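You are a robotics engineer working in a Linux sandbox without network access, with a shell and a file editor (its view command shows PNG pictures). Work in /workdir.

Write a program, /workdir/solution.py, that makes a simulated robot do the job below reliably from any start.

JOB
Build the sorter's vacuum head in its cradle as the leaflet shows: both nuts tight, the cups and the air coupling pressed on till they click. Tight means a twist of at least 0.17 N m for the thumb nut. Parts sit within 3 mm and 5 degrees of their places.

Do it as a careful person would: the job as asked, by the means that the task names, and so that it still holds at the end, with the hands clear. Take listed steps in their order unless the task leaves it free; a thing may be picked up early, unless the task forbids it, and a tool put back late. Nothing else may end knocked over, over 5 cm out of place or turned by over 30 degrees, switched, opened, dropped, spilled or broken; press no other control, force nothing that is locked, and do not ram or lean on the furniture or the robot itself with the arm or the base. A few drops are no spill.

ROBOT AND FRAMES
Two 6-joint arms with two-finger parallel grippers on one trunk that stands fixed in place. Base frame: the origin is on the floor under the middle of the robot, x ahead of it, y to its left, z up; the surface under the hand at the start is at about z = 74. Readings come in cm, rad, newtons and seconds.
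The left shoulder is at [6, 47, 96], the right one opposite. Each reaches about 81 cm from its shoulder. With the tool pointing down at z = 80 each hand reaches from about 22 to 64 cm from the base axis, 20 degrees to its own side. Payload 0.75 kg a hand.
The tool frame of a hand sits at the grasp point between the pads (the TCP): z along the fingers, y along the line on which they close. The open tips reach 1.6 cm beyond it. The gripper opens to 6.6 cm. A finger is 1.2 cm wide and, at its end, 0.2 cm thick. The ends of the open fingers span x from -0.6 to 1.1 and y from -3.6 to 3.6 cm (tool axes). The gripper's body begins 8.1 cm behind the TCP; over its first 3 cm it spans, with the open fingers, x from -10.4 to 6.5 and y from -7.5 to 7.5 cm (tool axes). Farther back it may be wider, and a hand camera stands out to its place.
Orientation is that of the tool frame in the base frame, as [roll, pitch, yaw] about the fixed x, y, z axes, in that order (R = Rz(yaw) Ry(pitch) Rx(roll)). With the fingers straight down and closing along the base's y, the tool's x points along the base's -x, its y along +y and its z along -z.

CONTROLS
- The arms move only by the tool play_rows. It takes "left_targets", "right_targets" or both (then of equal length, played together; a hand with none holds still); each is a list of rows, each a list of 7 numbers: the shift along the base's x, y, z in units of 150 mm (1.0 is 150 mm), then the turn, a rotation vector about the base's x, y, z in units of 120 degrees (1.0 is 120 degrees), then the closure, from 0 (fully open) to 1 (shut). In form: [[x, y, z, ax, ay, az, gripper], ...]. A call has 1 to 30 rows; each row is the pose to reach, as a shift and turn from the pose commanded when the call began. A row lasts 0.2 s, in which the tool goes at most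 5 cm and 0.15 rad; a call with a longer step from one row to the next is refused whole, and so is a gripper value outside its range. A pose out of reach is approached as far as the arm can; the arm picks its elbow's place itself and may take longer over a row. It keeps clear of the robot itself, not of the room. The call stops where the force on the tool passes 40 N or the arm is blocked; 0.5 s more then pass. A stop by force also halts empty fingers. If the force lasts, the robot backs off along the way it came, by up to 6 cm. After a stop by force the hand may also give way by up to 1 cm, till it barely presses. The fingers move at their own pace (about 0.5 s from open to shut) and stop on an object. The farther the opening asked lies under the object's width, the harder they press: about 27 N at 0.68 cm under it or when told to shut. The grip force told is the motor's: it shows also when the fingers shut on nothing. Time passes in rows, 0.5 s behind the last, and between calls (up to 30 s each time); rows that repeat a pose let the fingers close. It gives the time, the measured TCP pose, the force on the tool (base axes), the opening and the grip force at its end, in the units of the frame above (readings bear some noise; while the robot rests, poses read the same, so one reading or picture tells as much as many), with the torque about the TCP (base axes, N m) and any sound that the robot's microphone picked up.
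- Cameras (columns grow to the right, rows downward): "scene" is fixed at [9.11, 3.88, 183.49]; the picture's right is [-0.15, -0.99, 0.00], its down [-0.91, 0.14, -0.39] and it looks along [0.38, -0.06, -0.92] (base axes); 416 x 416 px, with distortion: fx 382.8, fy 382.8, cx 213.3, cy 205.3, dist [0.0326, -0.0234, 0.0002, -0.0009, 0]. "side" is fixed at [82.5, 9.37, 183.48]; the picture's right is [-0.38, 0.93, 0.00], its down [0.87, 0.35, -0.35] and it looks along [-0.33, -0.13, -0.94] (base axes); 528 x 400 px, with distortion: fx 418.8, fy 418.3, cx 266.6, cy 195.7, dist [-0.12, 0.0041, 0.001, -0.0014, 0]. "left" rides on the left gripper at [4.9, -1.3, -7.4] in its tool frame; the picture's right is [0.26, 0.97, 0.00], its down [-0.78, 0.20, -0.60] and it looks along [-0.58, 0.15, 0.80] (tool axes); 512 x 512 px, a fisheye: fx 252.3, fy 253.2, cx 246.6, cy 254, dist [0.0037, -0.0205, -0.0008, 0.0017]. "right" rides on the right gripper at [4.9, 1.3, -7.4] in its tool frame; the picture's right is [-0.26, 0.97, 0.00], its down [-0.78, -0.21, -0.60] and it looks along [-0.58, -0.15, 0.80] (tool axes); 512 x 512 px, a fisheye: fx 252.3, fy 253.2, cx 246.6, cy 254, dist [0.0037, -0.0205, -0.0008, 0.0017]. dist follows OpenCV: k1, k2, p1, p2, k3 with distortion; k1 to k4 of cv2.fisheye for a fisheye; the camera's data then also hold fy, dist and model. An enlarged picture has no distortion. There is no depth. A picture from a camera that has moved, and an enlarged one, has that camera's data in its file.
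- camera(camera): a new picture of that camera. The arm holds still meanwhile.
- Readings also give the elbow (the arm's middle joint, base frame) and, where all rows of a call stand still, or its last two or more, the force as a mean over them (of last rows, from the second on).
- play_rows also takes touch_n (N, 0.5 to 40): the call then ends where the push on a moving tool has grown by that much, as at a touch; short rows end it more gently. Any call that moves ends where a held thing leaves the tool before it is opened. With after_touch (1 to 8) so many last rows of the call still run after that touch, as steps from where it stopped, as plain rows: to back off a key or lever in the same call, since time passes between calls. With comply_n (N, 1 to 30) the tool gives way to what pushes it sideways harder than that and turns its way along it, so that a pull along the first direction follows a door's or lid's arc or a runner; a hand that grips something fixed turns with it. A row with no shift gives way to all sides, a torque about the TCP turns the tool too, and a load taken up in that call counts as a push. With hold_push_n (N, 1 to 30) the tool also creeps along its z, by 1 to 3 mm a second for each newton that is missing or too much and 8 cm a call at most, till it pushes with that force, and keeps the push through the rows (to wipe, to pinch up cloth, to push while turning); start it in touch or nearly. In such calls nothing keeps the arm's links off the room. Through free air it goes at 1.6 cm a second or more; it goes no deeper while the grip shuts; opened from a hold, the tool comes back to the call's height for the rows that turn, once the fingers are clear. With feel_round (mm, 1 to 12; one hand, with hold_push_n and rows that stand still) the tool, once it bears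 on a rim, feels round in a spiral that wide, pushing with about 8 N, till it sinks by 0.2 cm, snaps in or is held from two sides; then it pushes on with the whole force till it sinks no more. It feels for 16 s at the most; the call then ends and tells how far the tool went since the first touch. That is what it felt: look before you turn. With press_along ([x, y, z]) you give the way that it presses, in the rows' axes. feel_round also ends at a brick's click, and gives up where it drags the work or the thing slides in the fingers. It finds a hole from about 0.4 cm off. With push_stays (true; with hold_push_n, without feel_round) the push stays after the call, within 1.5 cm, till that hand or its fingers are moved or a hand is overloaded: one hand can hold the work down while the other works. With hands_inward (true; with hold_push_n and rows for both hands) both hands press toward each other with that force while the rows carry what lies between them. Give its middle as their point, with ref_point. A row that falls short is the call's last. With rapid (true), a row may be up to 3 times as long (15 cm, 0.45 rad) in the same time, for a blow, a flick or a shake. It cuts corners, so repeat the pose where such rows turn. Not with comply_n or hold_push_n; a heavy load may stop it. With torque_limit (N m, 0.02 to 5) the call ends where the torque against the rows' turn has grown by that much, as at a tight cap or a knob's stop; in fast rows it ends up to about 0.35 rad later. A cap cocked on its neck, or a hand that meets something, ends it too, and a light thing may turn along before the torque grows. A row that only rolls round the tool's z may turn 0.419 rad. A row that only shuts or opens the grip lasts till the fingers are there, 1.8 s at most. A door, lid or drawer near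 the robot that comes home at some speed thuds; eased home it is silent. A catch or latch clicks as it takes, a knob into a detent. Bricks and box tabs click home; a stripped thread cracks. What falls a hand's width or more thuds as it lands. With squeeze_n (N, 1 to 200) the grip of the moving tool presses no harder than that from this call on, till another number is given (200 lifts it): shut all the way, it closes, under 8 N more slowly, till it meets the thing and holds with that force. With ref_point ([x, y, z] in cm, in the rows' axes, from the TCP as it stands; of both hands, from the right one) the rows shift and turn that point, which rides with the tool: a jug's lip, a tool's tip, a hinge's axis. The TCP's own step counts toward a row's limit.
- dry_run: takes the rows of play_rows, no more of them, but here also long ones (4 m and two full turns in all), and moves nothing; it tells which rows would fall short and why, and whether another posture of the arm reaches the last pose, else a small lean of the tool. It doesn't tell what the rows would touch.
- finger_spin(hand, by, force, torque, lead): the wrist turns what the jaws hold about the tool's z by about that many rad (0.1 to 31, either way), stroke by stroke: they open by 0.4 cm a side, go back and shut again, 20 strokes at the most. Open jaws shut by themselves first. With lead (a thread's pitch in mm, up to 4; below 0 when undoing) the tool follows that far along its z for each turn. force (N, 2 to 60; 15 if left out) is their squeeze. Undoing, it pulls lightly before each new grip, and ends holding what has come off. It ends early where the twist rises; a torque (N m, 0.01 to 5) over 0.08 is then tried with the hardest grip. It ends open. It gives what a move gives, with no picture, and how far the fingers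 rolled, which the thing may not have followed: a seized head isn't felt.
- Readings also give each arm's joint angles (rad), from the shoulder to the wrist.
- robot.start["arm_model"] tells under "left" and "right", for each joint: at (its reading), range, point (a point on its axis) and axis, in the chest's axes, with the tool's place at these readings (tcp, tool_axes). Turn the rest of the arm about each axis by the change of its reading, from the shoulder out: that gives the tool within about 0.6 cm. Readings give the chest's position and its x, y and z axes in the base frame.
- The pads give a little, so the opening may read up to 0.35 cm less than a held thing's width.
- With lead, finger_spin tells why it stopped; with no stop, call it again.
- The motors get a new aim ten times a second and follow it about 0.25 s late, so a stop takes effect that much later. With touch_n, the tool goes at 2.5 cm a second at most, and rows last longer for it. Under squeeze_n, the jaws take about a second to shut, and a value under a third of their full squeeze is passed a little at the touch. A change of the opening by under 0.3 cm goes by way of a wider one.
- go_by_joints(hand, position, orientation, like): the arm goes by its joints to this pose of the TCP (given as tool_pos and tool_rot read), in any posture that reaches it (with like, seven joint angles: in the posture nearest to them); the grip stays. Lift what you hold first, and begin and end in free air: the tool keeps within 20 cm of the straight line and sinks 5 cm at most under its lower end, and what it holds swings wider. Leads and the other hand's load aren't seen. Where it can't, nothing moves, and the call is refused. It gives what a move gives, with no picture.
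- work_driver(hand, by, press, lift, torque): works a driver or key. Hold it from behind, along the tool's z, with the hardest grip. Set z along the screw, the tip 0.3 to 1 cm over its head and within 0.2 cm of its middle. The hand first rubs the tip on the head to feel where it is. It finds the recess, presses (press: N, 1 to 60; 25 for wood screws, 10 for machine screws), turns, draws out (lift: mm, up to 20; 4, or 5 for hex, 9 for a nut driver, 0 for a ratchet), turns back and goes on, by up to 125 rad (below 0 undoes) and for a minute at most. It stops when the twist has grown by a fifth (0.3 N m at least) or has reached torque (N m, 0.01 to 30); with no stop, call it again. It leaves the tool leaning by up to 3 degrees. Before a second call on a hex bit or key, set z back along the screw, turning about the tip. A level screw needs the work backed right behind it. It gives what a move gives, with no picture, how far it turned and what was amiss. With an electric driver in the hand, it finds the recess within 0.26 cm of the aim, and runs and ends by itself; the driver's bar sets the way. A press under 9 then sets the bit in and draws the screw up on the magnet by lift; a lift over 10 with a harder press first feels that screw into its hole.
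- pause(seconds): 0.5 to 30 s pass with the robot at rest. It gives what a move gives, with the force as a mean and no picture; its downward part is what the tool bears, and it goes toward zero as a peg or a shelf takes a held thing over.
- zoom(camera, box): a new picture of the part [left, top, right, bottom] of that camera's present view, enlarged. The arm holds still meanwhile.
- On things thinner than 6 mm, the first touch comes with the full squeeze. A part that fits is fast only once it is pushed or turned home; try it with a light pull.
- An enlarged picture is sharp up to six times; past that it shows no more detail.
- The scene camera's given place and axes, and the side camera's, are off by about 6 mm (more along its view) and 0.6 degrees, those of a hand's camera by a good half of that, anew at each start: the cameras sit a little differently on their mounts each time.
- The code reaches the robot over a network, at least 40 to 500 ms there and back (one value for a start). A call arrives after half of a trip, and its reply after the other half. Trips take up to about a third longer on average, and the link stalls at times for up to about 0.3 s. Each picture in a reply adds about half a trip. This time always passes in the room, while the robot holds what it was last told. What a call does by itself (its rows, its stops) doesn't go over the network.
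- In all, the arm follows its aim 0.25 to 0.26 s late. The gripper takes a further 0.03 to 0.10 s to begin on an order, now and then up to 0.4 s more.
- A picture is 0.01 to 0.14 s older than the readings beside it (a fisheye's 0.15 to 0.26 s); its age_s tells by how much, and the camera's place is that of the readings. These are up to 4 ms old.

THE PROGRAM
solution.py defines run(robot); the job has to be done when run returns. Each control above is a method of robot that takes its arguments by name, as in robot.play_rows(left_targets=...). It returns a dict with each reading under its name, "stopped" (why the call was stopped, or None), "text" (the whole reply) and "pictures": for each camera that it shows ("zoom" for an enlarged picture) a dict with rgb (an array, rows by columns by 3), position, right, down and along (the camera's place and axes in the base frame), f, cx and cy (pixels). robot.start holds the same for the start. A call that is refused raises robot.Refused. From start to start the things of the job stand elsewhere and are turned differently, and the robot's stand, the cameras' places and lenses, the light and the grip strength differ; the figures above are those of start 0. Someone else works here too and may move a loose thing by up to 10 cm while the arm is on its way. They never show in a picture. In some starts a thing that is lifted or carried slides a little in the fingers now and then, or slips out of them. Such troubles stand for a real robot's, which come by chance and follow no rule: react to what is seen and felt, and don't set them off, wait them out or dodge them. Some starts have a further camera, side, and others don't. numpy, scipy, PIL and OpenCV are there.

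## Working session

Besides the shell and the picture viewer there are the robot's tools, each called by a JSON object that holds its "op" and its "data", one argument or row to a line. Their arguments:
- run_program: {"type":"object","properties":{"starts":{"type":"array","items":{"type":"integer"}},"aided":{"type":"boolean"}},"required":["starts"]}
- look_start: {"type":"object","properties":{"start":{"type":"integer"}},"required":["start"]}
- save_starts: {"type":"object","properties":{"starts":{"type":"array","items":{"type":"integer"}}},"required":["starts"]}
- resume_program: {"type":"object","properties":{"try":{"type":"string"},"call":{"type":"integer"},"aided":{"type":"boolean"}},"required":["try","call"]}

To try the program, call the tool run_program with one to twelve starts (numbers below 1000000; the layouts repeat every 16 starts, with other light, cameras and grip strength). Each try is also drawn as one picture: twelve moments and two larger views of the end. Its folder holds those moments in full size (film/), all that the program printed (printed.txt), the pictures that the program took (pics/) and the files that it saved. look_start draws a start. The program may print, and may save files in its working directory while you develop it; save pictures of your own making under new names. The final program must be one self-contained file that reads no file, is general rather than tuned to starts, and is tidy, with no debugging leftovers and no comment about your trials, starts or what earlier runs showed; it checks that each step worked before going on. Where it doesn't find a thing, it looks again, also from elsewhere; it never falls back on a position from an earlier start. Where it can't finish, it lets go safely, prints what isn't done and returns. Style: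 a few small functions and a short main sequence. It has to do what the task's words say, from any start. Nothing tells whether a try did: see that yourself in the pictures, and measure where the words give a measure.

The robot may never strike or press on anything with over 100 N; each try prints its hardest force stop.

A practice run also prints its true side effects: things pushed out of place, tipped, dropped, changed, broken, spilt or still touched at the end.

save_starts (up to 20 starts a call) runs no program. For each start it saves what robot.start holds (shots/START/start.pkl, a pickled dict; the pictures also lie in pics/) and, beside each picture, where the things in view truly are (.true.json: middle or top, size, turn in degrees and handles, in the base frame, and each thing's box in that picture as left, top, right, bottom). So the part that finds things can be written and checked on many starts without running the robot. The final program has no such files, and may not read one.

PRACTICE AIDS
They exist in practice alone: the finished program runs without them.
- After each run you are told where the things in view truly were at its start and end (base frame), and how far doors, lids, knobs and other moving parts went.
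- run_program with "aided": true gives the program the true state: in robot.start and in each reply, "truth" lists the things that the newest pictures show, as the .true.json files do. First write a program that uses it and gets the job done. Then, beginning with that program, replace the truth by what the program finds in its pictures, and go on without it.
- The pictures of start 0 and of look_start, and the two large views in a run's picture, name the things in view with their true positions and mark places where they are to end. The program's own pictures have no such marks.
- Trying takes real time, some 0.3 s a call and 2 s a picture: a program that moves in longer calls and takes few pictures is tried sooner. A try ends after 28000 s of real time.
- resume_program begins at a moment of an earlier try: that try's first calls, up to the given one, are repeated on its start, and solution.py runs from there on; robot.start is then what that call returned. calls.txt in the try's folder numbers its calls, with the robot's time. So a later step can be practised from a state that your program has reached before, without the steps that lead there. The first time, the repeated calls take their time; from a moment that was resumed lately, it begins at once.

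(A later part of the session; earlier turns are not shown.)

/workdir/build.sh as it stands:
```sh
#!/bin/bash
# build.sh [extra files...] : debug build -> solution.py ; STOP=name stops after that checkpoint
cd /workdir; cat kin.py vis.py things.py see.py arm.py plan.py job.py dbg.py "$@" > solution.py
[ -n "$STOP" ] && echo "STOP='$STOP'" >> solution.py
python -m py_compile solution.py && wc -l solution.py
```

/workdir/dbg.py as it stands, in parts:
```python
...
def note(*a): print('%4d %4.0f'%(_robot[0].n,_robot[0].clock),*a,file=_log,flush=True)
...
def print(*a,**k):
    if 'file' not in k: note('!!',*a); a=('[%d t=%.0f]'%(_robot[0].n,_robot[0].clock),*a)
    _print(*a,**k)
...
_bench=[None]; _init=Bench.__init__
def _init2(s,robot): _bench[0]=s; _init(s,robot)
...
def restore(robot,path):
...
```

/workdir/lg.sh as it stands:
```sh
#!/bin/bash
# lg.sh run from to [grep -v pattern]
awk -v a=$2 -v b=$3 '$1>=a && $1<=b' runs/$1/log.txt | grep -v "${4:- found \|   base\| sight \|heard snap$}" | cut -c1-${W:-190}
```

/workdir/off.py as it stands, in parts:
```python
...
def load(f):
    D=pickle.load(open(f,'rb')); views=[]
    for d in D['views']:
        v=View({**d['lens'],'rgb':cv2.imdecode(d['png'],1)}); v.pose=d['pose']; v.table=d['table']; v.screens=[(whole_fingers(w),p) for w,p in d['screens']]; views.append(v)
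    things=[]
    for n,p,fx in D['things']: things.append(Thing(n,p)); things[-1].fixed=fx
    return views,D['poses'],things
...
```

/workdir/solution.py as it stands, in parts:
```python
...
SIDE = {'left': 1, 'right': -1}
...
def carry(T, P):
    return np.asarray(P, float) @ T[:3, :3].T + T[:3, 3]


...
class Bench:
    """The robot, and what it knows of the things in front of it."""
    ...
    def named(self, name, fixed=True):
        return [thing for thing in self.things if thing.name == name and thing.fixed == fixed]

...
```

```bash
cd /workdir && cat >> dbg.py <<'EOF'
import glob
def _init3(s,robot):
    if robot.start['clock']<1: return _init2(s,robot)
    def far(k):
        R=max((a['reading'] for a in pickle.load(open(k,'rb'))['arms']),key=lambda r:r['clock'])
        return sum(norm(np.array(R[h+'_tool_pos'])-robot.start[h+'_tool_pos']) for h in SIDE)
    key=min(glob.glob(RESUME),key=far); b=restore(robot,key); s.__dict__.update(b.__dict__); _bench[0]=s; note('resumed',key,far(key))
    s.set_up=lambda: s.things[0]
Bench.__init__=_init3
_fit=Bench.fit
def _fit2(s,name,base,at):
    for t in s.named(name):
        if norm(t.at-carry(base.pose,at))<1: return t
    return _fit(s,name,base,at)
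Bench.fit=_fit2
RESUME='/workdir/runs/029*/state*.pkl'
EOF
./build.sh; python -m pyflakes solution.py 2>/dev/null | head
```

```text
1471 solution.py
```

{"op": "run_program", "data": {
  "starts": [0,1,2,3,4,5,6,7]
}}

```text
start 0: the program ran to its end; ended at 1227 s after 650 calls; force stops 0; side effects: none; picture: runs/030_start0/film.png
truly, at the start (base frame, cm): manifold block middle [41.1, 28.8, 76.4], turned -159.0 degrees; brass stem middle [63.0, -23.0, 77.3], turned -90.0 degrees; brass stem middle [63.0, -27.5, 77.3], turned -90.0 degrees; brass stem middle [63.0, -32.0, 77.3], turned -90.0 degrees; brass stem middle [63.0, -36.5, 77.3], turned -90.0 degrees; keeper plate middle [63.0, 33.0, 75.8], turned -90.0 degrees; suction cup middle [48.9, -31.8, 75.3], turned -180.0 degrees; suction cup middle [42.6, -8.8, 75.3], turned -57.0 degrees; suction cup middle [68.4, -46.1, 75.3], turned 12.0 degrees; suction cup middle [57.4, -23.7, 75.3], turned 107.0 degrees; thumb nut middle [72.1, -34.2, 75.1], turned 6.0 degrees; thumb nut middle [50.8, 10.0, 75.1], turned 170.0 degrees; air coupling middle [43.0, -30.0, 76.1], turned 42.0 degrees
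truly, at the end (base frame, cm): manifold block middle [59.0, 0.0, 77.6], turned -90.0 degrees; brass stem middle [57.1, 6.9, 78.9], turned -11.0 degrees; brass stem middle [57.1, 2.3, 78.9], turned 7.0 degrees; brass stem middle [57.0, -6.9, 78.9], turned -56.0 degrees; brass stem middle [57.0, -2.3, 78.9], turned -56.0 degrees; keeper plate middle [57.1, 0.0, 78.0], turned -90.0 degrees; suction cup middle [57.0, -6.9, 81.9], turned 39.0 degrees; suction cup middle [57.1, 6.9, 81.9], turned -36.0 degrees; suction cup middle [57.1, 2.3, 81.9], turned 83.0 degrees; suction cup middle [57.0, -2.3, 81.9], turned 148.0 degrees; thumb nut middle [57.0, -11.8, 79.4], turned -153.0 degrees; thumb nut middle [57.1, 11.8, 79.4], turned 124.0 degrees; air coupling middle [61.4, 0.0, 78.8], turned -176.0 degrees
[230 t=447] the fingers missed the nut
[598 t=1140] a move of the right arm was refused: row 3 steps farther than a row can; nothing moved
[646 t=1213] The vacuum head is built.

start 1: the program ran to its end; ended at 1571 s after 742 calls; force stops 0; side effects: none; picture: runs/030_start1/film.png
truly, at the start (base frame, cm): manifold block middle [38.5, 10.1, 76.4], turned -155.0 degrees; brass stem middle [63.0, -23.0, 77.3], turned -90.0 degrees; brass stem middle [63.0, -27.5, 77.3], turned -90.0 degrees; brass stem middle [63.0, -32.0, 77.3], turned -90.0 degrees; brass stem middle [63.0, -36.5, 77.3], turned -90.0 degrees; keeper plate middle [63.0, 33.0, 75.8], turned -90.0 degrees; suction cup middle [67.9, -15.8, 75.3], turned -117.0 degrees; suction cup middle [48.8, -10.1, 75.3], turned -94.0 degrees; suction cup middle [60.0, -47.9, 75.3], turned -33.0 degrees; suction cup middle [72.5, -28.1, 75.3], turned -12.0 degrees; thumb nut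 middle [41.8, -21.5, 75.1], turned -39.0 degrees; thumb nut middle [42.4, -10.4, 75.1], turned -20.0 degrees; air coupling middle [31.7, -29.0, 76.1], turned 118.0 degrees
truly, at the end (base frame, cm): manifold block middle [59.1, -0.1, 77.6], turned -90.0 degrees; brass stem middle [57.1, -7.0, 78.9], turned -79.0 degrees; brass stem middle [57.1, -2.4, 78.9], turned -58.0 degrees; brass stem middle [57.1, 2.2, 78.9], turned -128.0 degrees; brass stem middle [57.1, 6.8, 78.9], turned -124.0 degrees; keeper plate middle [57.0, -0.1, 78.0], turned -90.0 degrees; suction cup middle [57.1, 2.2, 81.9], turned -107.0 degrees; suction cup middle [57.1, 6.8, 81.9], turned -62.0 degrees; suction cup middle [57.1, -2.4, 81.9], turned -23.0 degrees; suction cup middle [57.1, -7.0, 81.9], turned -125.0 degrees; thumb nut middle [57.1, -11.9, 79.4], turned 154.0 degrees; thumb nut middle [57.1, 11.7, 79.4], turned -45.0 degrees; air coupling middle [61.5, -0.1, 78.8], turned -48.0 degrees
[55 t=118] the left arm did not get there: stopped in row 5 (left hand): the held thing left the tool; the commanded pose is now the measured one
[555 t=1191] a move of the right arm was refused: row 11 steps farther than a row can; nothing moved
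[620 t=1321] a move of the right arm was refused: row 15 steps farther than a row can; nothing moved
[660 t=1403] a move of the right arm was refused: row 3 steps farther than a row can; nothing moved
[736 t=1555] The vacuum head is built.

start 2: the program ran to its end; ended at 1197 s after 678 calls; force stops 0; side effects: none; picture: runs/030_start2/film.png
truly, at the start (base frame, cm): manifold block middle [47.0, 9.8, 76.4], turned -110.0 degrees; brass stem middle [63.0, -23.0, 77.3], turned -90.0 degrees; brass stem middle [63.0, -27.5, 77.3], turned -90.0 degrees; brass stem middle [63.0, -32.0, 77.3], turned -90.0 degrees; brass stem middle [63.0, -36.5, 77.3], turned -90.0 degrees; keeper plate middle [63.0, 33.0, 75.8], turned -90.0 degrees; suction cup middle [38.0, -9.0, 75.3], turned -85.0 degrees; suction cup middle [44.8, -44.4, 75.3], turned -17.0 degrees; suction cup middle [38.9, -26.4, 75.3], turned 99.0 degrees; suction cup middle [42.4, -18.0, 75.3], turned 173.0 degrees; thumb nut middle [55.3, -45.4, 75.1], turned 47.0 degrees; thumb nut middle [56.3, -19.9, 75.1], turned -180.0 degrees; air coupling middle [56.2, -25.2, 76.1], turned 108.0 degrees
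truly, at the end (base frame, cm): manifold block middle [59.1, 0.1, 77.6], turned -90.0 degrees; brass stem middle [57.1, 6.9, 78.9], turned -12.0 degrees; brass stem middle [57.1, 2.4, 78.9], turned 10.0 degrees; brass stem middle [57.1, -2.2, 78.9], turned -55.0 degrees; brass stem middle [57.1, -6.8, 78.9], turned -62.0 degrees; keeper plate middle [57.0, 0.0, 78.0], turned -90.0 degrees; suction cup middle [57.1, 6.9, 81.9], turned -67.0 degrees; suction cup middle [57.1, -2.2, 81.9], turned 143.0 degrees; suction cup middle [57.1, -6.8, 81.9], turned -51.0 degrees; suction cup middle [57.1, 2.4, 81.9], turned 64.0 degrees; thumb nut middle [57.1, 11.9, 79.4], turned 77.0 degrees; thumb nut middle [57.1, -11.7, 79.4], turned 4.0 degrees; air coupling middle [61.5, 0.1, 78.8], turned -151.0 degrees
[519 t=936] the cup is not where it was
[572 t=1024] the cup is not where it was
[600 t=1063] the cup is not where it was
[674 t=1182] The vacuum head is built.

start 3: the program ran to its end; ended at 1382 s after 815 calls; force stops 0; side effects: none; picture: runs/030_start3/film.png
truly, at the start (base frame, cm): manifold block middle [42.4, 31.0, 76.4], turned -66.0 degrees; brass stem middle [63.0, -23.0, 77.3], turned -90.0 degrees; brass stem middle [63.0, -27.5, 77.3], turned -90.0 degrees; brass stem middle [63.0, -32.0, 77.3], turned -90.0 degrees; brass stem middle [63.0, -36.5, 77.3], turned -90.0 degrees; keeper plate middle [63.0, 33.0, 75.8], turned -90.0 degrees; suction cup middle [42.4, -5.2, 75.3], turned 123.0 degrees; suction cup middle [69.0, -16.0, 75.3], turned -117.0 degrees; suction cup middle [51.1, -1.8, 75.3], turned -162.0 degrees; suction cup middle [55.3, -42.3, 75.3], turned 101.0 degrees; thumb nut middle [55.6, -31.5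, 75.1], turned -156.0 degrees; thumb nut middle [44.5, -42.0, 75.1], turned -74.0 degrees; air coupling middle [63.6, -49.9, 76.1], turned 63.0 degrees
truly, at the end (base frame, cm): manifold block middle [59.0, -0.1, 77.6], turned -90.0 degrees; brass stem middle [57.0, 2.2, 78.9], turned -34.0 degrees; brass stem middle [57.0, -6.9, 78.9], turned -69.0 degrees; brass stem middle [57.0, -2.4, 78.9], turned -78.0 degrees; brass stem middle [57.1, 6.8, 78.9], turned -124.0 degrees; keeper plate middle [57.0, -0.1, 78.0], turned -90.0 degrees; suction cup middle [57.1, 6.8, 81.9], turned 146.0 degrees; suction cup middle [57.0, -6.9, 81.9], turned -105.0 degrees; suction cup middle [57.0, 2.2, 81.9], turned -123.0 degrees; suction cup middle [57.0, -2.4, 81.9], turned 10.0 degrees; thumb nut middle [57.0, -11.9, 79.4], turned 25.0 degrees; thumb nut middle [57.1, 11.7, 79.4], turned 174.0 degrees; air coupling middle [61.4, -0.1, 78.8], turned -177.0 degrees
[73 t=126] the coupling is not where it was
[149 t=258] no way to take the stem to its place
[385 t=683] the fingers missed the nut
[612 t=1060] a move of the left arm was refused: row 11 steps farther than a row can; nothing moved
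[683 t=1168] a move of the right arm was refused: row 12 steps farther than a row can; nothing moved
[711 t=1208] the cup is not where it was
[809 t=1367] The vacuum head is built.

start 4: the program ran to its end; ended at 1176 s after 627 calls; force stops 0; side effects: none; picture: runs/030_start4/film.png
truly, at the start (base frame, cm): manifold block middle [44.0, 20.1, 76.4], turned -160.0 degrees; brass stem middle [63.0, -23.0, 77.3], turned -90.0 degrees; brass stem middle [63.0, -27.5, 77.3], turned -90.0 degrees; brass stem middle [63.0, -32.0, 77.3], turned -90.0 degrees; brass stem middle [63.0, -36.5, 77.3], turned -90.0 degrees; keeper plate middle [63.0, 33.0, 75.8], turned -90.0 degrees; suction cup middle [46.5, -1.4, 75.3], turned -42.0 degrees; suction cup middle [51.8, -7.1, 75.3], turned 40.0 degrees; suction cup middle [44.5, -40.3, 75.3], turned 83.0 degrees; suction cup middle [42.0, -12.6, 75.3], turned -170.0 degrees; thumb nut middle [51.8, -35.8, 75.1], turned 129.0 degrees; thumb nut middle [37.7, -28.7, 75.1], turned -159.0 degrees; air coupling middle [56.0, -30.8, 76.1], turned 78.0 degrees
truly, at the end (base frame, cm): manifold block middle [59.1, 0.1, 77.6], turned -90.0 degrees; brass stem middle [57.1, 2.4, 78.9], turned -35.0 degrees; brass stem middle [57.1, -2.2, 78.9], turned -58.0 degrees; brass stem middle [57.1, -6.8, 78.9], turned -57.0 degrees; brass stem middle [57.1, 6.9, 78.9], turned -125.0 degrees; keeper plate middle [57.0, 0.0, 78.0], turned -90.0 degrees; suction cup middle [57.1, 6.9, 81.9], turned -31.0 degrees; suction cup middle [57.1, -6.8, 81.9], turned 89.0 degrees; suction cup middle [57.1, -2.2, 81.9], turned -38.0 degrees; suction cup middle [57.1, 2.4, 81.9], turned 93.0 degrees; thumb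 nut middle [57.1, 11.9, 79.4], turned 10.0 degrees; thumb nut middle [57.1, -11.7, 79.4], turned 126.0 degrees; air coupling middle [61.5, 0.1, 78.8], turned -162.0 degrees
[498 t=934] a move of the left arm was refused: row 9 steps farther than a row can; nothing moved
[623 t=1161] The vacuum head is built.

start 5: the program ran to its end; ended at 1198 s after 710 calls; force stops 2, the hardest at 40 N; side effects: none; picture: runs/030_start5/film.png
truly, at the start (base frame, cm): manifold block middle [41.5, 30.0, 76.4], turned 61.0 degrees; brass stem middle [63.0, -23.0, 77.3], turned -90.0 degrees; brass stem middle [63.0, -27.5, 77.3], turned -90.0 degrees; brass stem middle [63.0, -32.0, 77.3], turned -90.0 degrees; brass stem middle [63.0, -36.5, 77.3], turned -90.0 degrees; keeper plate middle [63.0, 33.0, 75.8], turned -90.0 degrees; suction cup middle [48.1, -19.4, 75.3], turned -18.0 degrees; suction cup middle [41.7, -45.2, 75.3], turned -107.0 degrees; suction cup middle [40.8, -10.7, 75.3], turned 96.0 degrees; suction cup middle [49.7, -33.8, 75.3], turned -75.0 degrees; thumb nut middle [46.1, -40.0, 75.1], turned -41.0 degrees; thumb nut middle [46.1, -13.1, 75.1], turned 159.0 degrees; air coupling middle [55.4, -43.4, 76.1], turned 148.0 degrees
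truly, at the end (base frame, cm): manifold block middle [59.0, 0.1, 77.6], turned -90.0 degrees; brass stem middle [57.0, 6.9, 78.9], turned -11.0 degrees; brass stem middle [57.0, 2.4, 78.9], turned 0.0 degrees; brass stem middle [57.0, -2.2, 78.9], turned -56.0 degrees; brass stem middle [57.0, -6.8, 78.9], turned -56.0 degrees; keeper plate middle [57.0, 0.1, 78.0], turned -90.0 degrees; suction cup middle [57.0, -2.2, 81.9], turned 100.0 degrees; suction cup middle [57.0, 2.4, 81.9], turned 131.0 degrees; suction cup middle [57.0, 6.9, 81.9], turned 117.0 degrees; suction cup middle [57.0, -6.8, 81.9], turned 144.0 degrees; thumb nut middle [57.0, -11.7, 79.4], turned -61.0 degrees; thumb nut middle [57.0, 11.9, 79.4], turned 92.0 degrees; air coupling middle [61.4, 0.1, 78.8], turned -82.0 degrees
[70 t=124] the left arm did not get there: stopped in row 3 (left hand): the force on the tool passed its limit at 40 N (the readings are from after the stop); the commanded pose is now the measured one
[196 t=342] the stem is not where it was
[225 t=383] the stem is not where it was
[444 t=748] the fingers missed the nut
[707 t=1184] The vacuum head is built.

start 6: the program ran to its end; ended at 1435 s after 748 calls; force stops 0; side effects: none; picture: runs/030_start6/film.png
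truly, at the start (base frame, cm): manifold block middle [42.3, 18.1, 76.4], turned 73.0 degrees; brass stem middle [63.0, -23.0, 77.3], turned -90.0 degrees; brass stem middle [63.0, -27.5, 77.3], turned -90.0 degrees; brass stem middle [63.0, -32.0, 77.3], turned -90.0 degrees; brass stem middle [63.0, -36.5, 77.3], turned -90.0 degrees; keeper plate middle [63.0, 33.0, 75.8], turned -90.0 degrees; suction cup middle [50.1, -23.0, 75.3], turned -25.0 degrees; suction cup middle [50.4, -10.0, 75.3], turned -132.0 degrees; suction cup middle [72.6, -27.3, 75.3], turned -110.0 degrees; suction cup middle [33.2, -24.7, 75.3], turned -83.0 degrees; thumb nut middle [69.8, -18.5, 75.1], turned -6.0 degrees; thumb nut middle [54.6, -42.3, 75.1], turned 77.0 degrees; air coupling middle [64.5, -47.0, 74.9], turned -176.0 degrees
truly, at the end (base frame, cm): manifold block middle [59.1, 0.1, 77.6], turned -90.0 degrees; brass stem middle [57.1, -6.8, 78.9], turned -79.0 degrees; brass stem middle [57.1, -2.2, 78.9], turned -68.0 degrees; brass stem middle [57.1, 2.4, 78.9], turned -124.0 degrees; brass stem middle [57.1, 7.0, 78.9], turned -125.0 degrees; keeper plate middle [57.0, 0.1, 78.0], turned -90.0 degrees; suction cup middle [57.1, 7.0, 81.9], turned -103.0 degrees; suction cup middle [57.1, -2.2, 81.9], turned -103.0 degrees; suction cup middle [57.1, 2.4, 81.9], turned -71.0 degrees; suction cup middle [57.1, -6.8, 81.9], turned 136.0 degrees; thumb nut middle [57.1, -11.7, 79.4], turned -146.0 degrees; thumb nut middle [57.1, 11.9, 79.4], turned -26.0 degrees; air coupling middle [61.5, 0.1, 78.8], turned -83.0 degrees
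[357 t=708] the fingers missed the nut
[640 t=1228] a move of the right arm was refused: row 16 steps farther than a row can; nothing moved
[743 t=1420] The vacuum head is built.

start 7: the program ran to its end; ended at 1188 s after 603 calls; force stops 0; side effects: none; picture: runs/030_start7/film.png
truly, at the start (base frame, cm): manifold block middle [43.3, 42.9, 76.4], turned -40.0 degrees; brass stem middle [63.0, -23.0, 77.3], turned -90.0 degrees; brass stem middle [63.0, -27.5, 77.3], turned -90.0 degrees; brass stem middle [63.0, -32.0, 77.3], turned -90.0 degrees; brass stem middle [63.0, -36.5, 77.3], turned -90.0 degrees; keeper plate middle [63.0, 33.0, 75.8], turned -90.0 degrees; suction cup middle [54.6, -35.4, 75.3], turned 134.0 degrees; suction cup middle [68.2, -16.5, 75.3], turned -124.0 degrees; suction cup middle [39.1, -40.0, 75.3], turned 170.0 degrees; suction cup middle [52.0, -1.0, 75.3], turned 102.0 degrees; thumb nut middle [50.6, -6.4, 75.1], turned 89.0 degrees; thumb nut middle [49.9, -27.8, 75.1], turned 2.0 degrees; air coupling middle [48.1, -23.1, 76.1], turned 44.0 degrees
truly, at the end (base frame, cm): manifold block middle [59.0, 0.0, 77.6], turned -90.0 degrees; brass stem middle [57.0, 7.0, 78.9], turned -1.0 degrees; brass stem middle [57.0, 2.4, 78.9], turned 1.0 degrees; brass stem middle [57.0, -2.2, 78.9], turned -53.0 degrees; brass stem middle [57.0, -6.8, 78.9], turned -57.0 degrees; keeper plate middle [57.0, 0.0, 78.0], turned -90.0 degrees; suction cup middle [57.0, 7.0, 81.9], turned -88.0 degrees; suction cup middle [57.0, 2.4, 81.9], turned -120.0 degrees; suction cup middle [57.0, -2.2, 81.9], turned 41.0 degrees; suction cup middle [57.0, -6.8, 81.9], turned 131.0 degrees; thumb nut middle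 [57.1, 11.8, 79.4], turned 96.0 degrees; thumb nut middle [57.0, -11.8, 79.4], turned -17.0 degrees; air coupling middle [61.4, 0.0, 78.8], turned 174.0 degrees
[502 t=996] a move of the right arm was refused: row 11 steps farther than a row can; nothing moved
[599 t=1173] The vacuum head is built.
```

View /workdir/runs/030_start0/film.png

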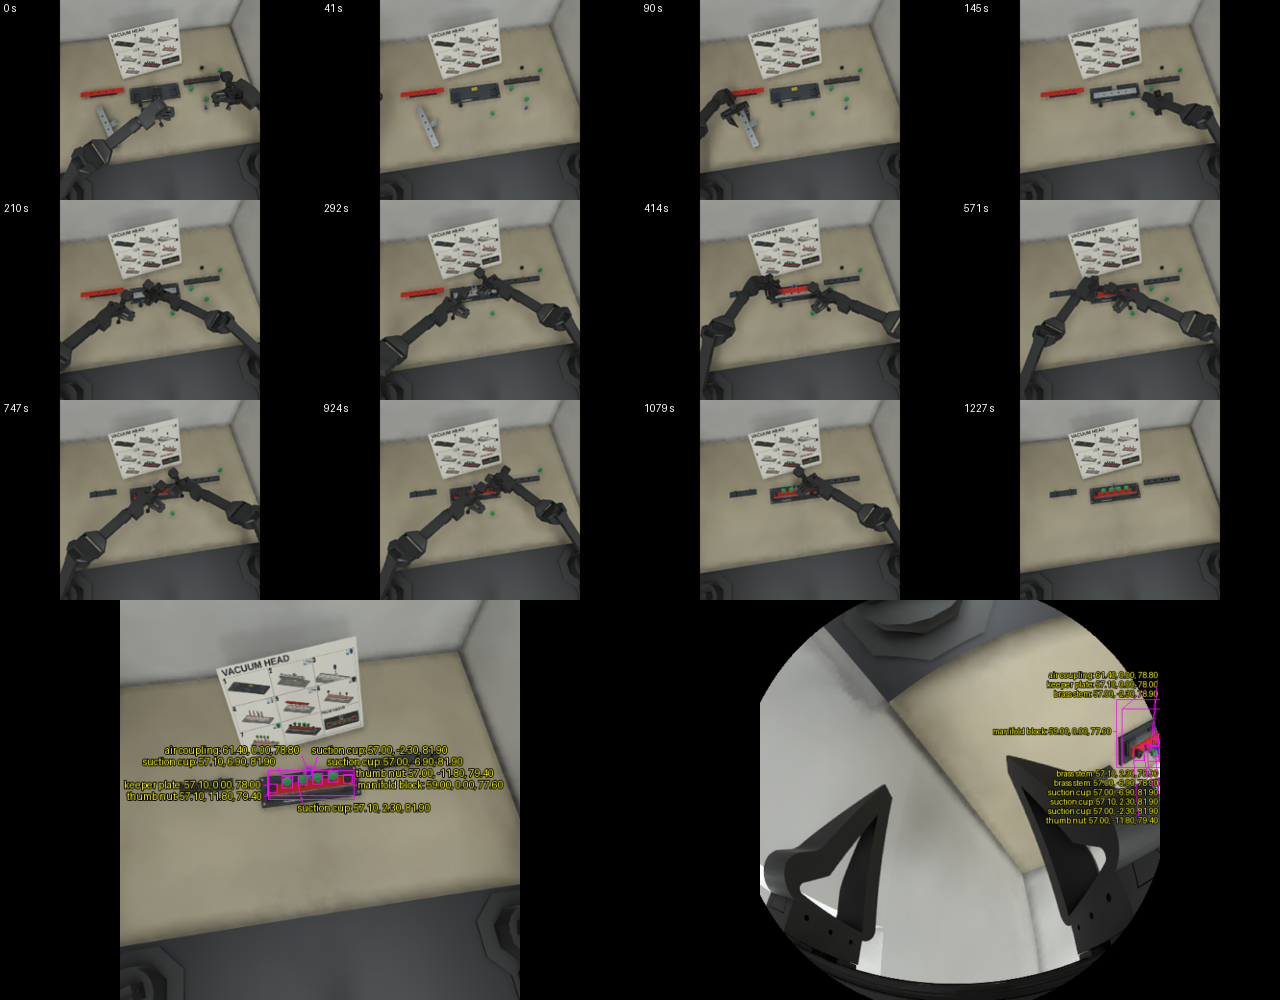

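```bash
cd /workdir; mkdir -p keep && cp kin.py vis.py things.py see.py arm.py plan.py job.py keep/ && ./final.sh && cp solution.py keep/solution_030.py; cat runs/030_start0/printed.txt | tail -5; ls runs/030_start0 | grep -v "^o0\|^state"; W=150 ./lg.sh 030_start0 200 420
```

```text
1357 solution.py
[230 t=447] the fingers missed the nut
[598 t=1140] a move of the right arm was refused: row 3 steps farther than a row can; nothing moved
[646 t=1213] The vacuum head is built.
calls.pkl
calls.txt
film
film.png
log.txt
pics
printed.txt
solution.py
 202  394 inspect keeper [-0.35 -0.10 0.01 | 0.0 0.0 -0.1] 0.93^ spot 0.00
 206  399 down l [-0.06 -0.02 0.05 | 0.1 0.3 0.0] F [-11   0   3] w 4.37 
 207  401 shut l [0.19 -0.05 0.06 | -0.1 -0.3 0.3] F [3 1 2] w 2.92 
 212  412 line_up 0.88 [0.01 0.04 -0.08 | 0.3 -0.1 0.4]
 214  416 near l [-0.14 0.10 -0.06 | 0.1 0.1 -0.3] F [-12  -3   0] w 2.92 
 216  421 pressed l [0.19 0.05 0.91 | -1.3 -0.7 -0.5] F [-13  -3   1] w 2.92 
 222  426 seated keeper 0.86 [0.05 0.04 -0.07 | -0.1 -0.2 -0.3]
 222  426 == done keeper real 558
 222  426 route nut [51.1 10.5 74. ] left tilt 15 [-42.  52.  65.  13.  53. -49.] -> [57.   12.05 78.87] [-34.  54.  52.  -2.  59.   7.] True 1.9
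 225  440 inspect nut [-0.57 1.21 -0.02 | 0.0 0.0 0.0] 0.17^ 0.87^ 0.19L 0.14L 0.21U spot 0.89
 229  446 down l [0.00 -0.00 0.03 | -0.3 -0.1 -0.2] F [ 1 -2  3] w 3.9 
 230  447 shut l [0.00 0.03 -0.01 | -0.0 -0.1 -0.3] F [-1  2  1] w 0.0 
 230  447 !! the fingers missed the nut
 240  469 seated nut 0.08 [-0.03 0.05 0.39 | 0.2 0.3 -0.0]
 261  482 route nut [48.7 18.8 74. ] left tilt 15 [-34.  39.  92.   2.  34.  -5.] -> [57.   12.05 78.87] [-34.  54.  52.  -2.  59.   7.] True 1.8
 263  496 inspect nut [-0.06 0.10 -0.03 | 0.0 0.0 0.0] 0.96^ 0.93^ 0.28L 0.22L 0.22U spot 0.93
 267  501 down l [-0.14 0.09 -0.01 | 0.3 0.1 0.0] F [-1  1  3] w 3.9 
 268  502 shut l [-0.17 0.08 -0.14 | 0.1 0.3 -0.1] F [-4  2  4] w 2.26 
 274  514 line_up 0.75 [-0.09 -0.07 -0.12 | 0.8 0.1 0.0]
 276  517 near l [-0.12 -0.08 0.03 | -0.3 0.1 -0.1] F [-10   0   1] w 2.26 
 278  521 pressed l [0.01 -0.01 -0.10 | 0.1 -0.4 0.2] F [ 0  1 -3] w 2.23 
 284  526 seated nut 0.78 [0.02 -0.01 0.56 | -0.4 0.2 0.0]
 292  539 straddle l [-0.01 0.02 0.07 | -0.1 -0.1 -0.0] F [-4  3  2] w 3.49 
 294  544 stroke 0 twist 0.14 l [0.02 0.02 0.39 | -0.1 0.1 0.7] F [-12   8  -3] w 2.35 
 298  553 stroke 1 twist 0.14 l [0.08 -0.09 0.17 | -0.3 -0.2 0.7] F [ 1  1 -2] w 2.37 
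 302  562 stroke 2 twist 0.08 l [0.07 0.03 0.32 | -0.2 -0.0 0.4] F [-11   7   0] w 2.35 
 306  571 stroke 3 twist 0.03 l [0.13 0.14 0.17 | -0.1 -0.0 0.3] F [ 8 -4  2] w 2.37 
 310  580 stroke 4 twist 0.09 l [0.00 0.16 -0.04 | -0.0 0.3 0.6] F [-14   9   1] w 2.29 
 314  589 stroke 5 twist 0.06 l [-0.01 0.06 0.07 | 0.1 0.2 0.3] F [-2  2  0] w 2.34 
 318  598 stroke 6 twist 0.08 l [0.07 0.23 -0.19 | 0.2 0.1 0.5] F [-5  5  1] w 2.29 
 322  608 stroke 7 twist 0.04 l [0.07 0.30 -0.43 | 0.2 0.0 0.3] F [-4  3 -3] w 2.31 
 326  617 stroke 8 twist 0.10 l [0.11 0.11 0.21 | 0.0 -0.1 0.6] F [-13   8   0] w 2.37 
 330  626 stroke 9 twist 0.10 l [0.08 0.08 0.08 | -0.1 0.1 0.5] F [-1  2  1] w 2.37 
 334  635 stroke 10 twist 0.08 l [0.10 0.13 -0.16 | -0.1 0.1 0.5] F [ 4 -2 -1] w 2.33 
 338  644 stroke 11 twist 0.07 l [0.01 0.29 -0.23 | 0.2 0.3 0.5] F [-13   9   0] w 2.33 
 342  653 stroke 12 twist 0.14 l [0.05 0.16 -0.04 | 0.1 0.2 0.8] F [ 3 -1  0] w 2.34 
 346  663 stroke 13 twist 0.14 l [-0.05 0.09 -0.07 | 0.2 0.4 0.7] F [-4  4 -2] w 2.34 
 350  672 stroke 14 twist 0.07 l [0.04 0.14 0.02 | -0.1 0.3 0.5] F [-1  0 -2] w 2.33 
 354  681 stroke 15 twist 0.21 l [-0.04 0.15 0.01 | -0.0 0.4 1.2] F [-14   9  -4] w 2.34 
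 360  689 straddle l [-0.15 0.01 -0.25 | 0.1 0.5 0.2] F [-7  5  2] w 3.54 
 372  702 firm [0.12 0.19 0.15 0.22 0.2  0.29 0.3  0.34 0.36 0.44 0.36]
 379  708 seated nut 0.76 [-0.00 -0.02 -0.03 | -0.4 -0.5 0.0]
 379  708 == done nut real 1170
 379  708 route nut [ 71.8 -34.1  74. ] right tilt 30 [11. 61. 52. -1. 38.  2.] -> [ 56.97 -11.55  78.83] [36. 45. 73. -6. 32. 10.] True 2.1
 383  722 inspect nut [0.65 0.22 -0.01 | -0.0 0.0 0.0] 0.97^ 0.93^ 0.44L 0.44L 0.20U spot 0.94
 387  728 down r [-0.06 -0.11 -0.39 | -0.3 0.7 -0.2] F [-10  -2   3] w 3.9 
 388  729 shut r [0.01 0.03 -0.33 | 0.1 0.6 -0.2] F [-1  0  2] w 2.38 
 394  741 line_up 0.71 [-0.03 -0.00 0.20 | 0.4 -1.3 0.0]
 396  745 near r [-0.02 0.12 0.02 | -0.1 0.2 0.0] F [-8  0  2] w 2.38 
 398  748 pressed r [0.14 -0.00 1.11 | -0.2 -0.3 -0.0] F [3 0 0] w 2.38 
 402  750 line_up 0.61 [-0.13 0.06 -0.10 | 0.2 2.0 -0.1]
 404  756 near r [0.28 0.03 0.30 | -0.4 -0.6 -0.0] F [-7 -1  3] w 2.38 
 406  766 pressed r [0.12 -0.11 0.27 | -0.4 -1.6 -0.1] F [-6 -1 -2] w 2.35 went: [-0.29, -0.45, -1.11] / stopped in row 3 (right): SANK
 412  771 seated nut 0.72 [0.00 0.01 0.62 | -0.6 -0.2 -0.0]
 420  785 straddle r [0.05 -0.06 0.02 | -0.0 -0.0 0.1] F [2 0 2] w 3.46 
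```

```bash
cd /workdir && for s in 0 1 2 3 4 5 6 7; do echo "-- $s"; awk '/stroke/{n++; last=$6; st=($0~/stopped/)?"S":""} /firm/{print "  strokes",n,"last",last st,$0; n=0}' runs/030_start$s/log.txt | cut -c1-150; done; grep -h heard runs/030*/log.txt | grep -v pressed | awk '{$1="";$2="";print}' | sort | uniq -c
```

```text
-- 0
  strokes 16 last 0.21  372  702 firm [0.12 0.19 0.15 0.22 0.2  0.29 0.3  0.34 0.36 0.44 0.36]
  strokes 17 last 0.27  499  958 firm [0.25 0.29 0.34 0.42 0.37 0.39]
-- 1
  strokes 18 last 0.01S  368  792 firm [0.24 0.17 0.18 0.26 0.32 0.32 0.33 0.31]
  strokes 18 last 0.22  504 1091 firm [0.2  0.28 0.3  0.3  0.35 0.43 0.44 0.49]
-- 2
  strokes 17 last 0.09S  349  622 firm [0.31 0.3  0.43 0.45 0.38]
  strokes 21 last 0.03S  483  874 firm [0.36 0.33 0.35 0.3 ]
-- 3
  strokes 19 last 0.01S  468  814 firm [0.14 0.19 0.17 0.2  0.21 0.29 0.33 0.4  0.37 0.32]
  strokes 17 last 0.21  586 1026 firm [0.28 0.33 0.38 0.34 0.35]
-- 4
  strokes 17 last 0.21  340  657 firm [0.32 0.32 0.32 0.39]
  strokes 10 last 0.18  431  823 firm [0.07 0.05 0.12 0.03 0.04 0.02]
  strokes 6 last -0.02S  472  896 firm [0.33 0.39 0.37 0.32]
-- 5
  strokes 2 last 0.17  353  589 firm [0.05 0.09 0.05 0.06 0.1  0.14]
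  strokes 14 last 0.07S  428  724 firm [0.24 0.28 0.32 0.37 0.36 0.38]
  strokes 9 last 0.18  552  917 firm [0.08 0.05 0.07 0.03 0.03 0.13]
  strokes 8 last 0.26  602 1006 firm [0.3  0.3  0.34 0.33 0.37 0.39]
-- 6
  strokes 20 last 0.04S  448  881 firm [0.32 0.4  0.33 0.07 0.21 0.2 ]
  strokes 1 last 0.04S  474  915 firm [0.33 0.39 0.29 0.32 0.28 0.27 0.16 0.18 0.34]
  strokes 17 last 0.25  591 1140 firm [0.31 0.3  0.35 0.36]
-- 7
  strokes 16 last 0.17  337  668 firm [0.21 0.28 0.32 0.34 0.36 0.34]
  strokes 16 last 0.05S  451  898 firm [0.32 0.35 0.42 0.37]
     40   heard snap
```

```bash
cd /workdir && cat > stat.py <<'EOF'
import re,sys,glob,collections,numpy as np
np.set_printoptions(precision=2,suppress=True,linewidth=170)
S=collections.defaultdict(list); P=collections.defaultdict(list); 
for f in sorted(sum((glob.glob(f'runs/{r}*/log.txt') for r in sys.argv[1:]),[])):
    name=None; k=0
    for l in open(f):
        w=l.split()
        if len(w)<4: continue
        v=lambda: np.array([float(x) for x in re.search(r'\[(.*?)\]',l).group(1).replace('|','').split()])
        if w[2]=='route': name=w[3]; k=0
        if w[2]=='line_up': S[name,'line_up'].append(float(w[3]))
        if w[2]=='seated': S[w[3],'seated'].append(float(w[4]))
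        if w[2]=='inspect': S[w[3],'inspect'].append(max(float(x) for x in re.findall(r'(-?\d\.\d\d)[LU^]',l)))
        if w[2]=='near': near=v()
        if w[2]=='pressed':
            e=v(); ok='snap' in l if name in('cup','coupling') else e[2]<dict(block=.6,stem=1.2,keeper=2.8,nut=.5)[name]
            P[name,'feel' if 'went' in l or 'felt' in l else 'plain',min(k,2)].append((ok,near,e)); k+=1
for k in sorted(S): a=np.sort(S[k]); print(k,len(a),'low',a[:6],'med %.2f'%np.median(a))
for k in sorted(P):
    ok=np.array([p[0] for p in P[k]]); N=np.array([p[1][:3] for p in P[k]]); E=np.array([p[2][:3] for p in P[k]])
    print(k,'%d/%d'%(ok.sum(),len(ok)),'near',N.mean(0),N.std(0),'end ok',E[ok].mean(0) if ok.any() else '','fail',E[~ok].mean(0) if (~ok).any() else '')
EOF
python stat.py 030
```

```text
('block', 'inspect') 10 low [0.79 0.85 0.87 0.91 0.92 0.93] med 0.93
('block', 'line_up') 8 low [0.78 0.81 0.82 0.85 0.86 0.87] med 0.85
('block', 'seated') 9 low [0.38 0.91 0.93 0.93 0.93 0.94] med 0.93
('coupling', 'inspect') 12 low [0.5  0.52 0.63 0.78 0.79 0.83] med 0.83
('coupling', 'line_up') 8 low [0.73 0.82 0.82 0.85 0.85 0.86] med 0.85
('coupling', 'seated') 9 low [0.13 0.79 0.83 0.86 0.86 0.87] med 0.86
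('cup', 'inspect') 46 low [0.41 0.48 0.5  0.5  0.5  0.53] med 0.89
('cup', 'line_up') 34 low [0.34 0.51 0.52 0.53 0.53 0.54] med 0.62
('cup', 'seated') 45 low [0.02 0.02 0.02 0.02 0.02 0.02] med 0.78
('keeper', 'inspect') 8 low [0.51 0.55 0.87 0.91 0.93 0.93] med 0.92
('keeper', 'line_up') 10 low [0.59 0.66 0.73 0.82 0.82 0.85] med 0.83
('keeper', 'seated') 8 low [0.83 0.86 0.86 0.86 0.86 0.88] med 0.86
('nut', 'inspect') 22 low [0.56 0.59 0.76 0.78 0.86 0.87] med 0.95
('nut', 'line_up') 20 low [0.53 0.55 0.59 0.61 0.63 0.66] med 0.72
('nut', 'seated') 36 low [0.08 0.08 0.62 0.62 0.64 0.65] med 0.72
('stem', 'inspect') 35 low [0.45 0.5  0.52 0.67 0.68 0.69] med 0.82
('stem', 'line_up') 35 low [0.51 0.52 0.54 0.55 0.56 0.58] med 0.66
('stem', 'seated') 35 low [0.   0.   0.1  0.81 0.85 0.86] med 0.88
('block', 'plain', 0) 7/8 near [-0.06  0.03 -0.01] [0.14 0.16 0.04] end ok [0.22 0.08 0.09] fail [ 0.49 -0.11  0.73]
('coupling', 'feel', 0) 8/8 near [-0.1  -0.04 -0.  ] [0.07 0.1  0.08] end ok [ 0.22 -0.02 -0.07] fail 
('cup', 'feel', 0) 31/32 near [-0.12  0.   -0.02] [0.1  0.12 0.09] end ok [ 0.44 -0.01 -0.13] fail [-0.26 -0.38  1.06]
('cup', 'plain', 1) 1/1 near [-0.24 -0.12 -0.17] [0. 0. 0.] end ok [ 0.51  0.07 -0.04] fail 
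('keeper', 'plain', 0) 8/8 near [-0.17  0.03 -0.05] [0.05 0.06 0.06] end ok [0.06 0.05 0.71] fail 
('nut', 'feel', 1) 3/3 near [-0.05  0.05  0.14] [0.23 0.05 0.12] end ok [ 0.11 -0.08  0.17] fail 
('nut', 'plain', 0) 13/16 near [-0.13 -0.03 -0.02] [0.12 0.12 0.08] end ok [ 0.09 -0.02  0.02] fail [-0.06 -0.04  0.98]
('stem', 'feel', 1) 3/3 near [ 0.   -0.01  0.05] [0.07 0.06 0.06] end ok [ 0.05 -0.01  0.11] fail 
('stem', 'plain', 0) 29/32 near [-0.09 -0.02 -0.  ] [0.11 0.09 0.08] end ok [ 0.21 -0.05  0.07] fail [0.35 0.18 1.84]
```

```bash
cd /workdir && W=200 ./lg.sh 030_start0 585 604; grep -n -i "refus" runs/030_start0/calls.txt | cut -c1-400; echo; W=200 ./lg.sh 030_start1 545 556;  W=200 ./lg.sh 030_start1 610 621; W=200 ./lg.sh 030_start1 650 661; echo;  W=200 ./lg.sh 030_start3 600 613; W=200 ./lg.sh 030_start4 488 499
```

```text
 585 1115 down r [-0.33 -0.06 -0.20 | 0.0 0.9 -0.2] F [-8 -2  3] w 4.28 
 586 1116 shut r [-0.28 -0.06 -0.25 | 0.0 0.9 -0.2] F [-8 -2  2] w 2.44 
 594 1136 put r [-0.06 -0.12 -0.11 | -0.1 0.0 0.1] F [-6 -3  4] w 2.44 
 598 1140 !! a move of the right arm was refused: row 3 steps farther than a row can; nothing moved
 603 1156 seated cup 0.02 [0.02 -0.01 0.02 | -0.0 -0.0 0.0]

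 545 1172 shut r [0.08 -0.08 -0.03 | 0.2 -0.0 -0.2] F [-11  -5   3] w 2.57 
 551 1185 put r [0.07 0.25 -0.00 | 0.3 -0.2 0.5] F [-2 -2  2] w 2.57 
 555 1191 !! a move of the right arm was refused: row 11 steps farther than a row can; nothing moved
 610 1302 shut r [0.32 0.05 0.42 | 0.5 -0.9 -0.3] F [1 1 3] w 2.67 
 616 1315 put r [-0.05 0.01 -0.09 | 0.3 -0.2 0.4] F [-8 -4  4] w 2.67 
 620 1321 !! a move of the right arm was refused: row 15 steps farther than a row can; nothing moved
 651 1376 down r [0.02 -0.09 0.03 | 0.0 -0.1 0.2] F [-6 -3  3] w 4.28 
 652 1377 shut r [0.05 -0.07 -0.07 | 0.0 -0.1 0.2] F [-8 -4  2] w 2.64 
 657 1390 line_up 0.34 [0.31 0.32 -0.03 | 0.6 -4.9 0.0]
 660 1403 !! a move of the right arm was refused: row 3 steps farther than a row can; nothing moved

 601 1046 down l [0.02 0.14 0.11 | -0.2 0.0 0.2] F [ 1 -1  2] w 4.29 
 602 1048 shut l [0.01 0.15 0.06 | -0.1 -0.0 0.2] F [-4  6  4] w 2.61 
 608 1055 put l [-0.07 0.16 -0.04 | 0.0 0.0 0.2] F [-6  8  6] w 2.61 
 612 1060 !! a move of the left arm was refused: row 11 steps farther than a row can; nothing moved
 488  920 shut l [-0.20 0.08 -0.41 | 0.4 0.6 0.1] F [-5  6  2] w 2.42 
 494  930 put l [0.09 0.06 -0.10 | -0.1 -0.3 0.1] F [ 1 -1  4] w 2.42 
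 498  934 !! a move of the left arm was refused: row 9 steps farther than a row can; nothing moved
```

```bash
cd /workdir && W=200 ./lg.sh 030_start5 48 130; echo;  W=200 ./lg.sh 030_start5 190 260 " sight \|   base\|found cup\|found nut\|found keeper"
```

```text
  49   83 inspect block [-0.33 -0.49 -0.03 | 0.0 0.0 0.5] 0.79^ spot 0.00
  53   88 down l [0.06 -0.12 0.09 | -0.4 -0.3 -0.0] F [-3  2  3] w 4.99 
  54   88 shut l [0.06 -0.10 0.04 | -0.3 -0.2 0.0] F [-4  2  5] w 3.58 
  61  108 line_up 0.78 [0.29 -0.06 -0.26 | 0.8 1.0 0.5]
  63  111 near l [-0.12 -0.36 -0.03 | -0.4 0.0 -0.4] F [-12  -1  -2] w 3.58 
  65  114 pressed l [0.49 -0.11 0.73 | -0.9 -1.4 0.4] F [ 5  2 -6] w 3.58 
  70  124 !! the left arm did not get there: stopped in row 3 (left hand): the force on the tool passed its limit at 40 N (the readings are from after the stop); the commanded pose is now the measured
  79  146 seated block 0.93 [-0.02 -0.00 -0.03 | -0.3 -0.0 -0.0]
  99  158 == done block real 219
  99  158 route coupling [ 55.3 -43.4  74. ] right tilt 50 [ 22.  57.  68. -46.  82. 129.] -> [61.58  0.58 76.56] [41. 63. 49. -1. 19.  2.] True 3.2
 101  168 inspect coupling [0.49 0.37 -0.01 | -0.0 0.0 0.0] 0.52^ 0.40^ 0.33L 0.28L spot 0.70
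 105  174 down r [0.11 0.06 -0.18 | -0.1 -0.2 -0.0] F [-9 -2  3] w 3.2 
 106  175 shut r [0.14 0.10 -0.17 | -0.1 -0.3 0.2] F [-5 -2  1] w 1.66 
 112  189 line_up 0.73 [0.17 0.13 -0.33 | -0.2 0.2 0.0]
 114  192 near r [-0.15 0.06 0.03 | 0.2 0.0 0.3] F [-14   0   2] w 1.66 
 116  196 pressed r [0.22 -0.01 -0.05 | -0.9 -0.6 0.6] F [-1 -1  0] w 1.66 went: [0.09, 0.15, -0.08] / heard: snap / stopped in row 3 (right): SANK
 122  201 seated coupling 0.79 [0.01 0.01 -0.05 | 0.4 -0.2 0.0]
 122  201 == done coupling real 272
 122  201 route stem [ 63.8 -23.5  74.4] right tilt 55 [ 38.  64.  52. -61.  66. 106.] -> [57.11  7.43 75.93] [ 46.  66.  46.  14.  14. -16.] True 3.3
 125  214 inspect stem [-0.23 0.50 -0.00 | -0.0 0.1 0.0] 0.69^ 0.64^ 0.41L 0.32L spot 0.65
 129  218 down r [-0.03 0.03 -0.03 | -0.0 -0.1 0.2] F [-10  -7   4] w 2.11 
 130  219 shut r [0.01 0.07 -0.05 | 0.0 -0.1 0.3] F [-8 -6  2] w 0.64 

 193  331 seated stem 0.88 [-0.01 0.02 0.01 | -0.1 0.2 -0.0]
 193  331 == done stem real 430
 193  331 route stem [ 63.8 -37.4  74.4] right tilt 25 [ 9. 43. 80.  1. 32. -1.] -> [57.26 -6.37 75.94] [38. 56. 51.  1. 48. -2.] True 1.9
 196  342 inspect stem [-0.60 1.19 -0.01 | 0.1 -0.1 0.0] 0.05^ 0.50^ 0.39L 0.38L spot 0.55
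 196  342 !! the stem is not where it was
 202  359 seated stem 0.00 [-0.01 0.01 -0.00 | -0.1 -0.1 -0.0]
 223  372 found stem [ 63.8 -37.4  74.4] 0.58 up 1.0 yaw 0
 223  372 route stem [ 63.8 -37.4  74.4] right tilt 25 [ 9. 43. 80.  1. 32. -1.] -> [57.26 -6.37 75.94] [38. 56. 51.  1. 48. -2.] True 1.9
 225  383 inspect stem [-0.45 1.30 -0.01 | 0.0 -0.1 0.0] 0.06^ 0.45^ 0.44L 0.30L spot 0.52
 225  383 !! the stem is not where it was
 231  400 seated stem 0.00 [0.00 -0.00 0.00 | 0.0 0.0 -0.0]
 252  412 found stem [ 63.8 -37.3  74.4] 0.60 up 1.0 yaw 0
 252  412 route stem [ 63.8 -37.3  74.4] right tilt 25 [ 9. 43. 80.  0. 32. -1.] -> [57.26 -6.37 75.94] [38. 56. 51.  1. 48. -2.] True 1.9
 254  423 inspect stem [-0.43 1.22 -0.01 | 0.0 -0.1 0.0] 0.06^ 0.52^ 0.34L 0.39L spot 0.55
 258  428 down r [-0.41 -0.01 -0.53 | -0.1 1.0 -0.1] F [-6 -2  2] w 2.14 
 259  428 shut r [-0.33 -0.05 -0.60 | -0.1 1.1 -0.1] F [-10  -2   1] w 0.67 
```

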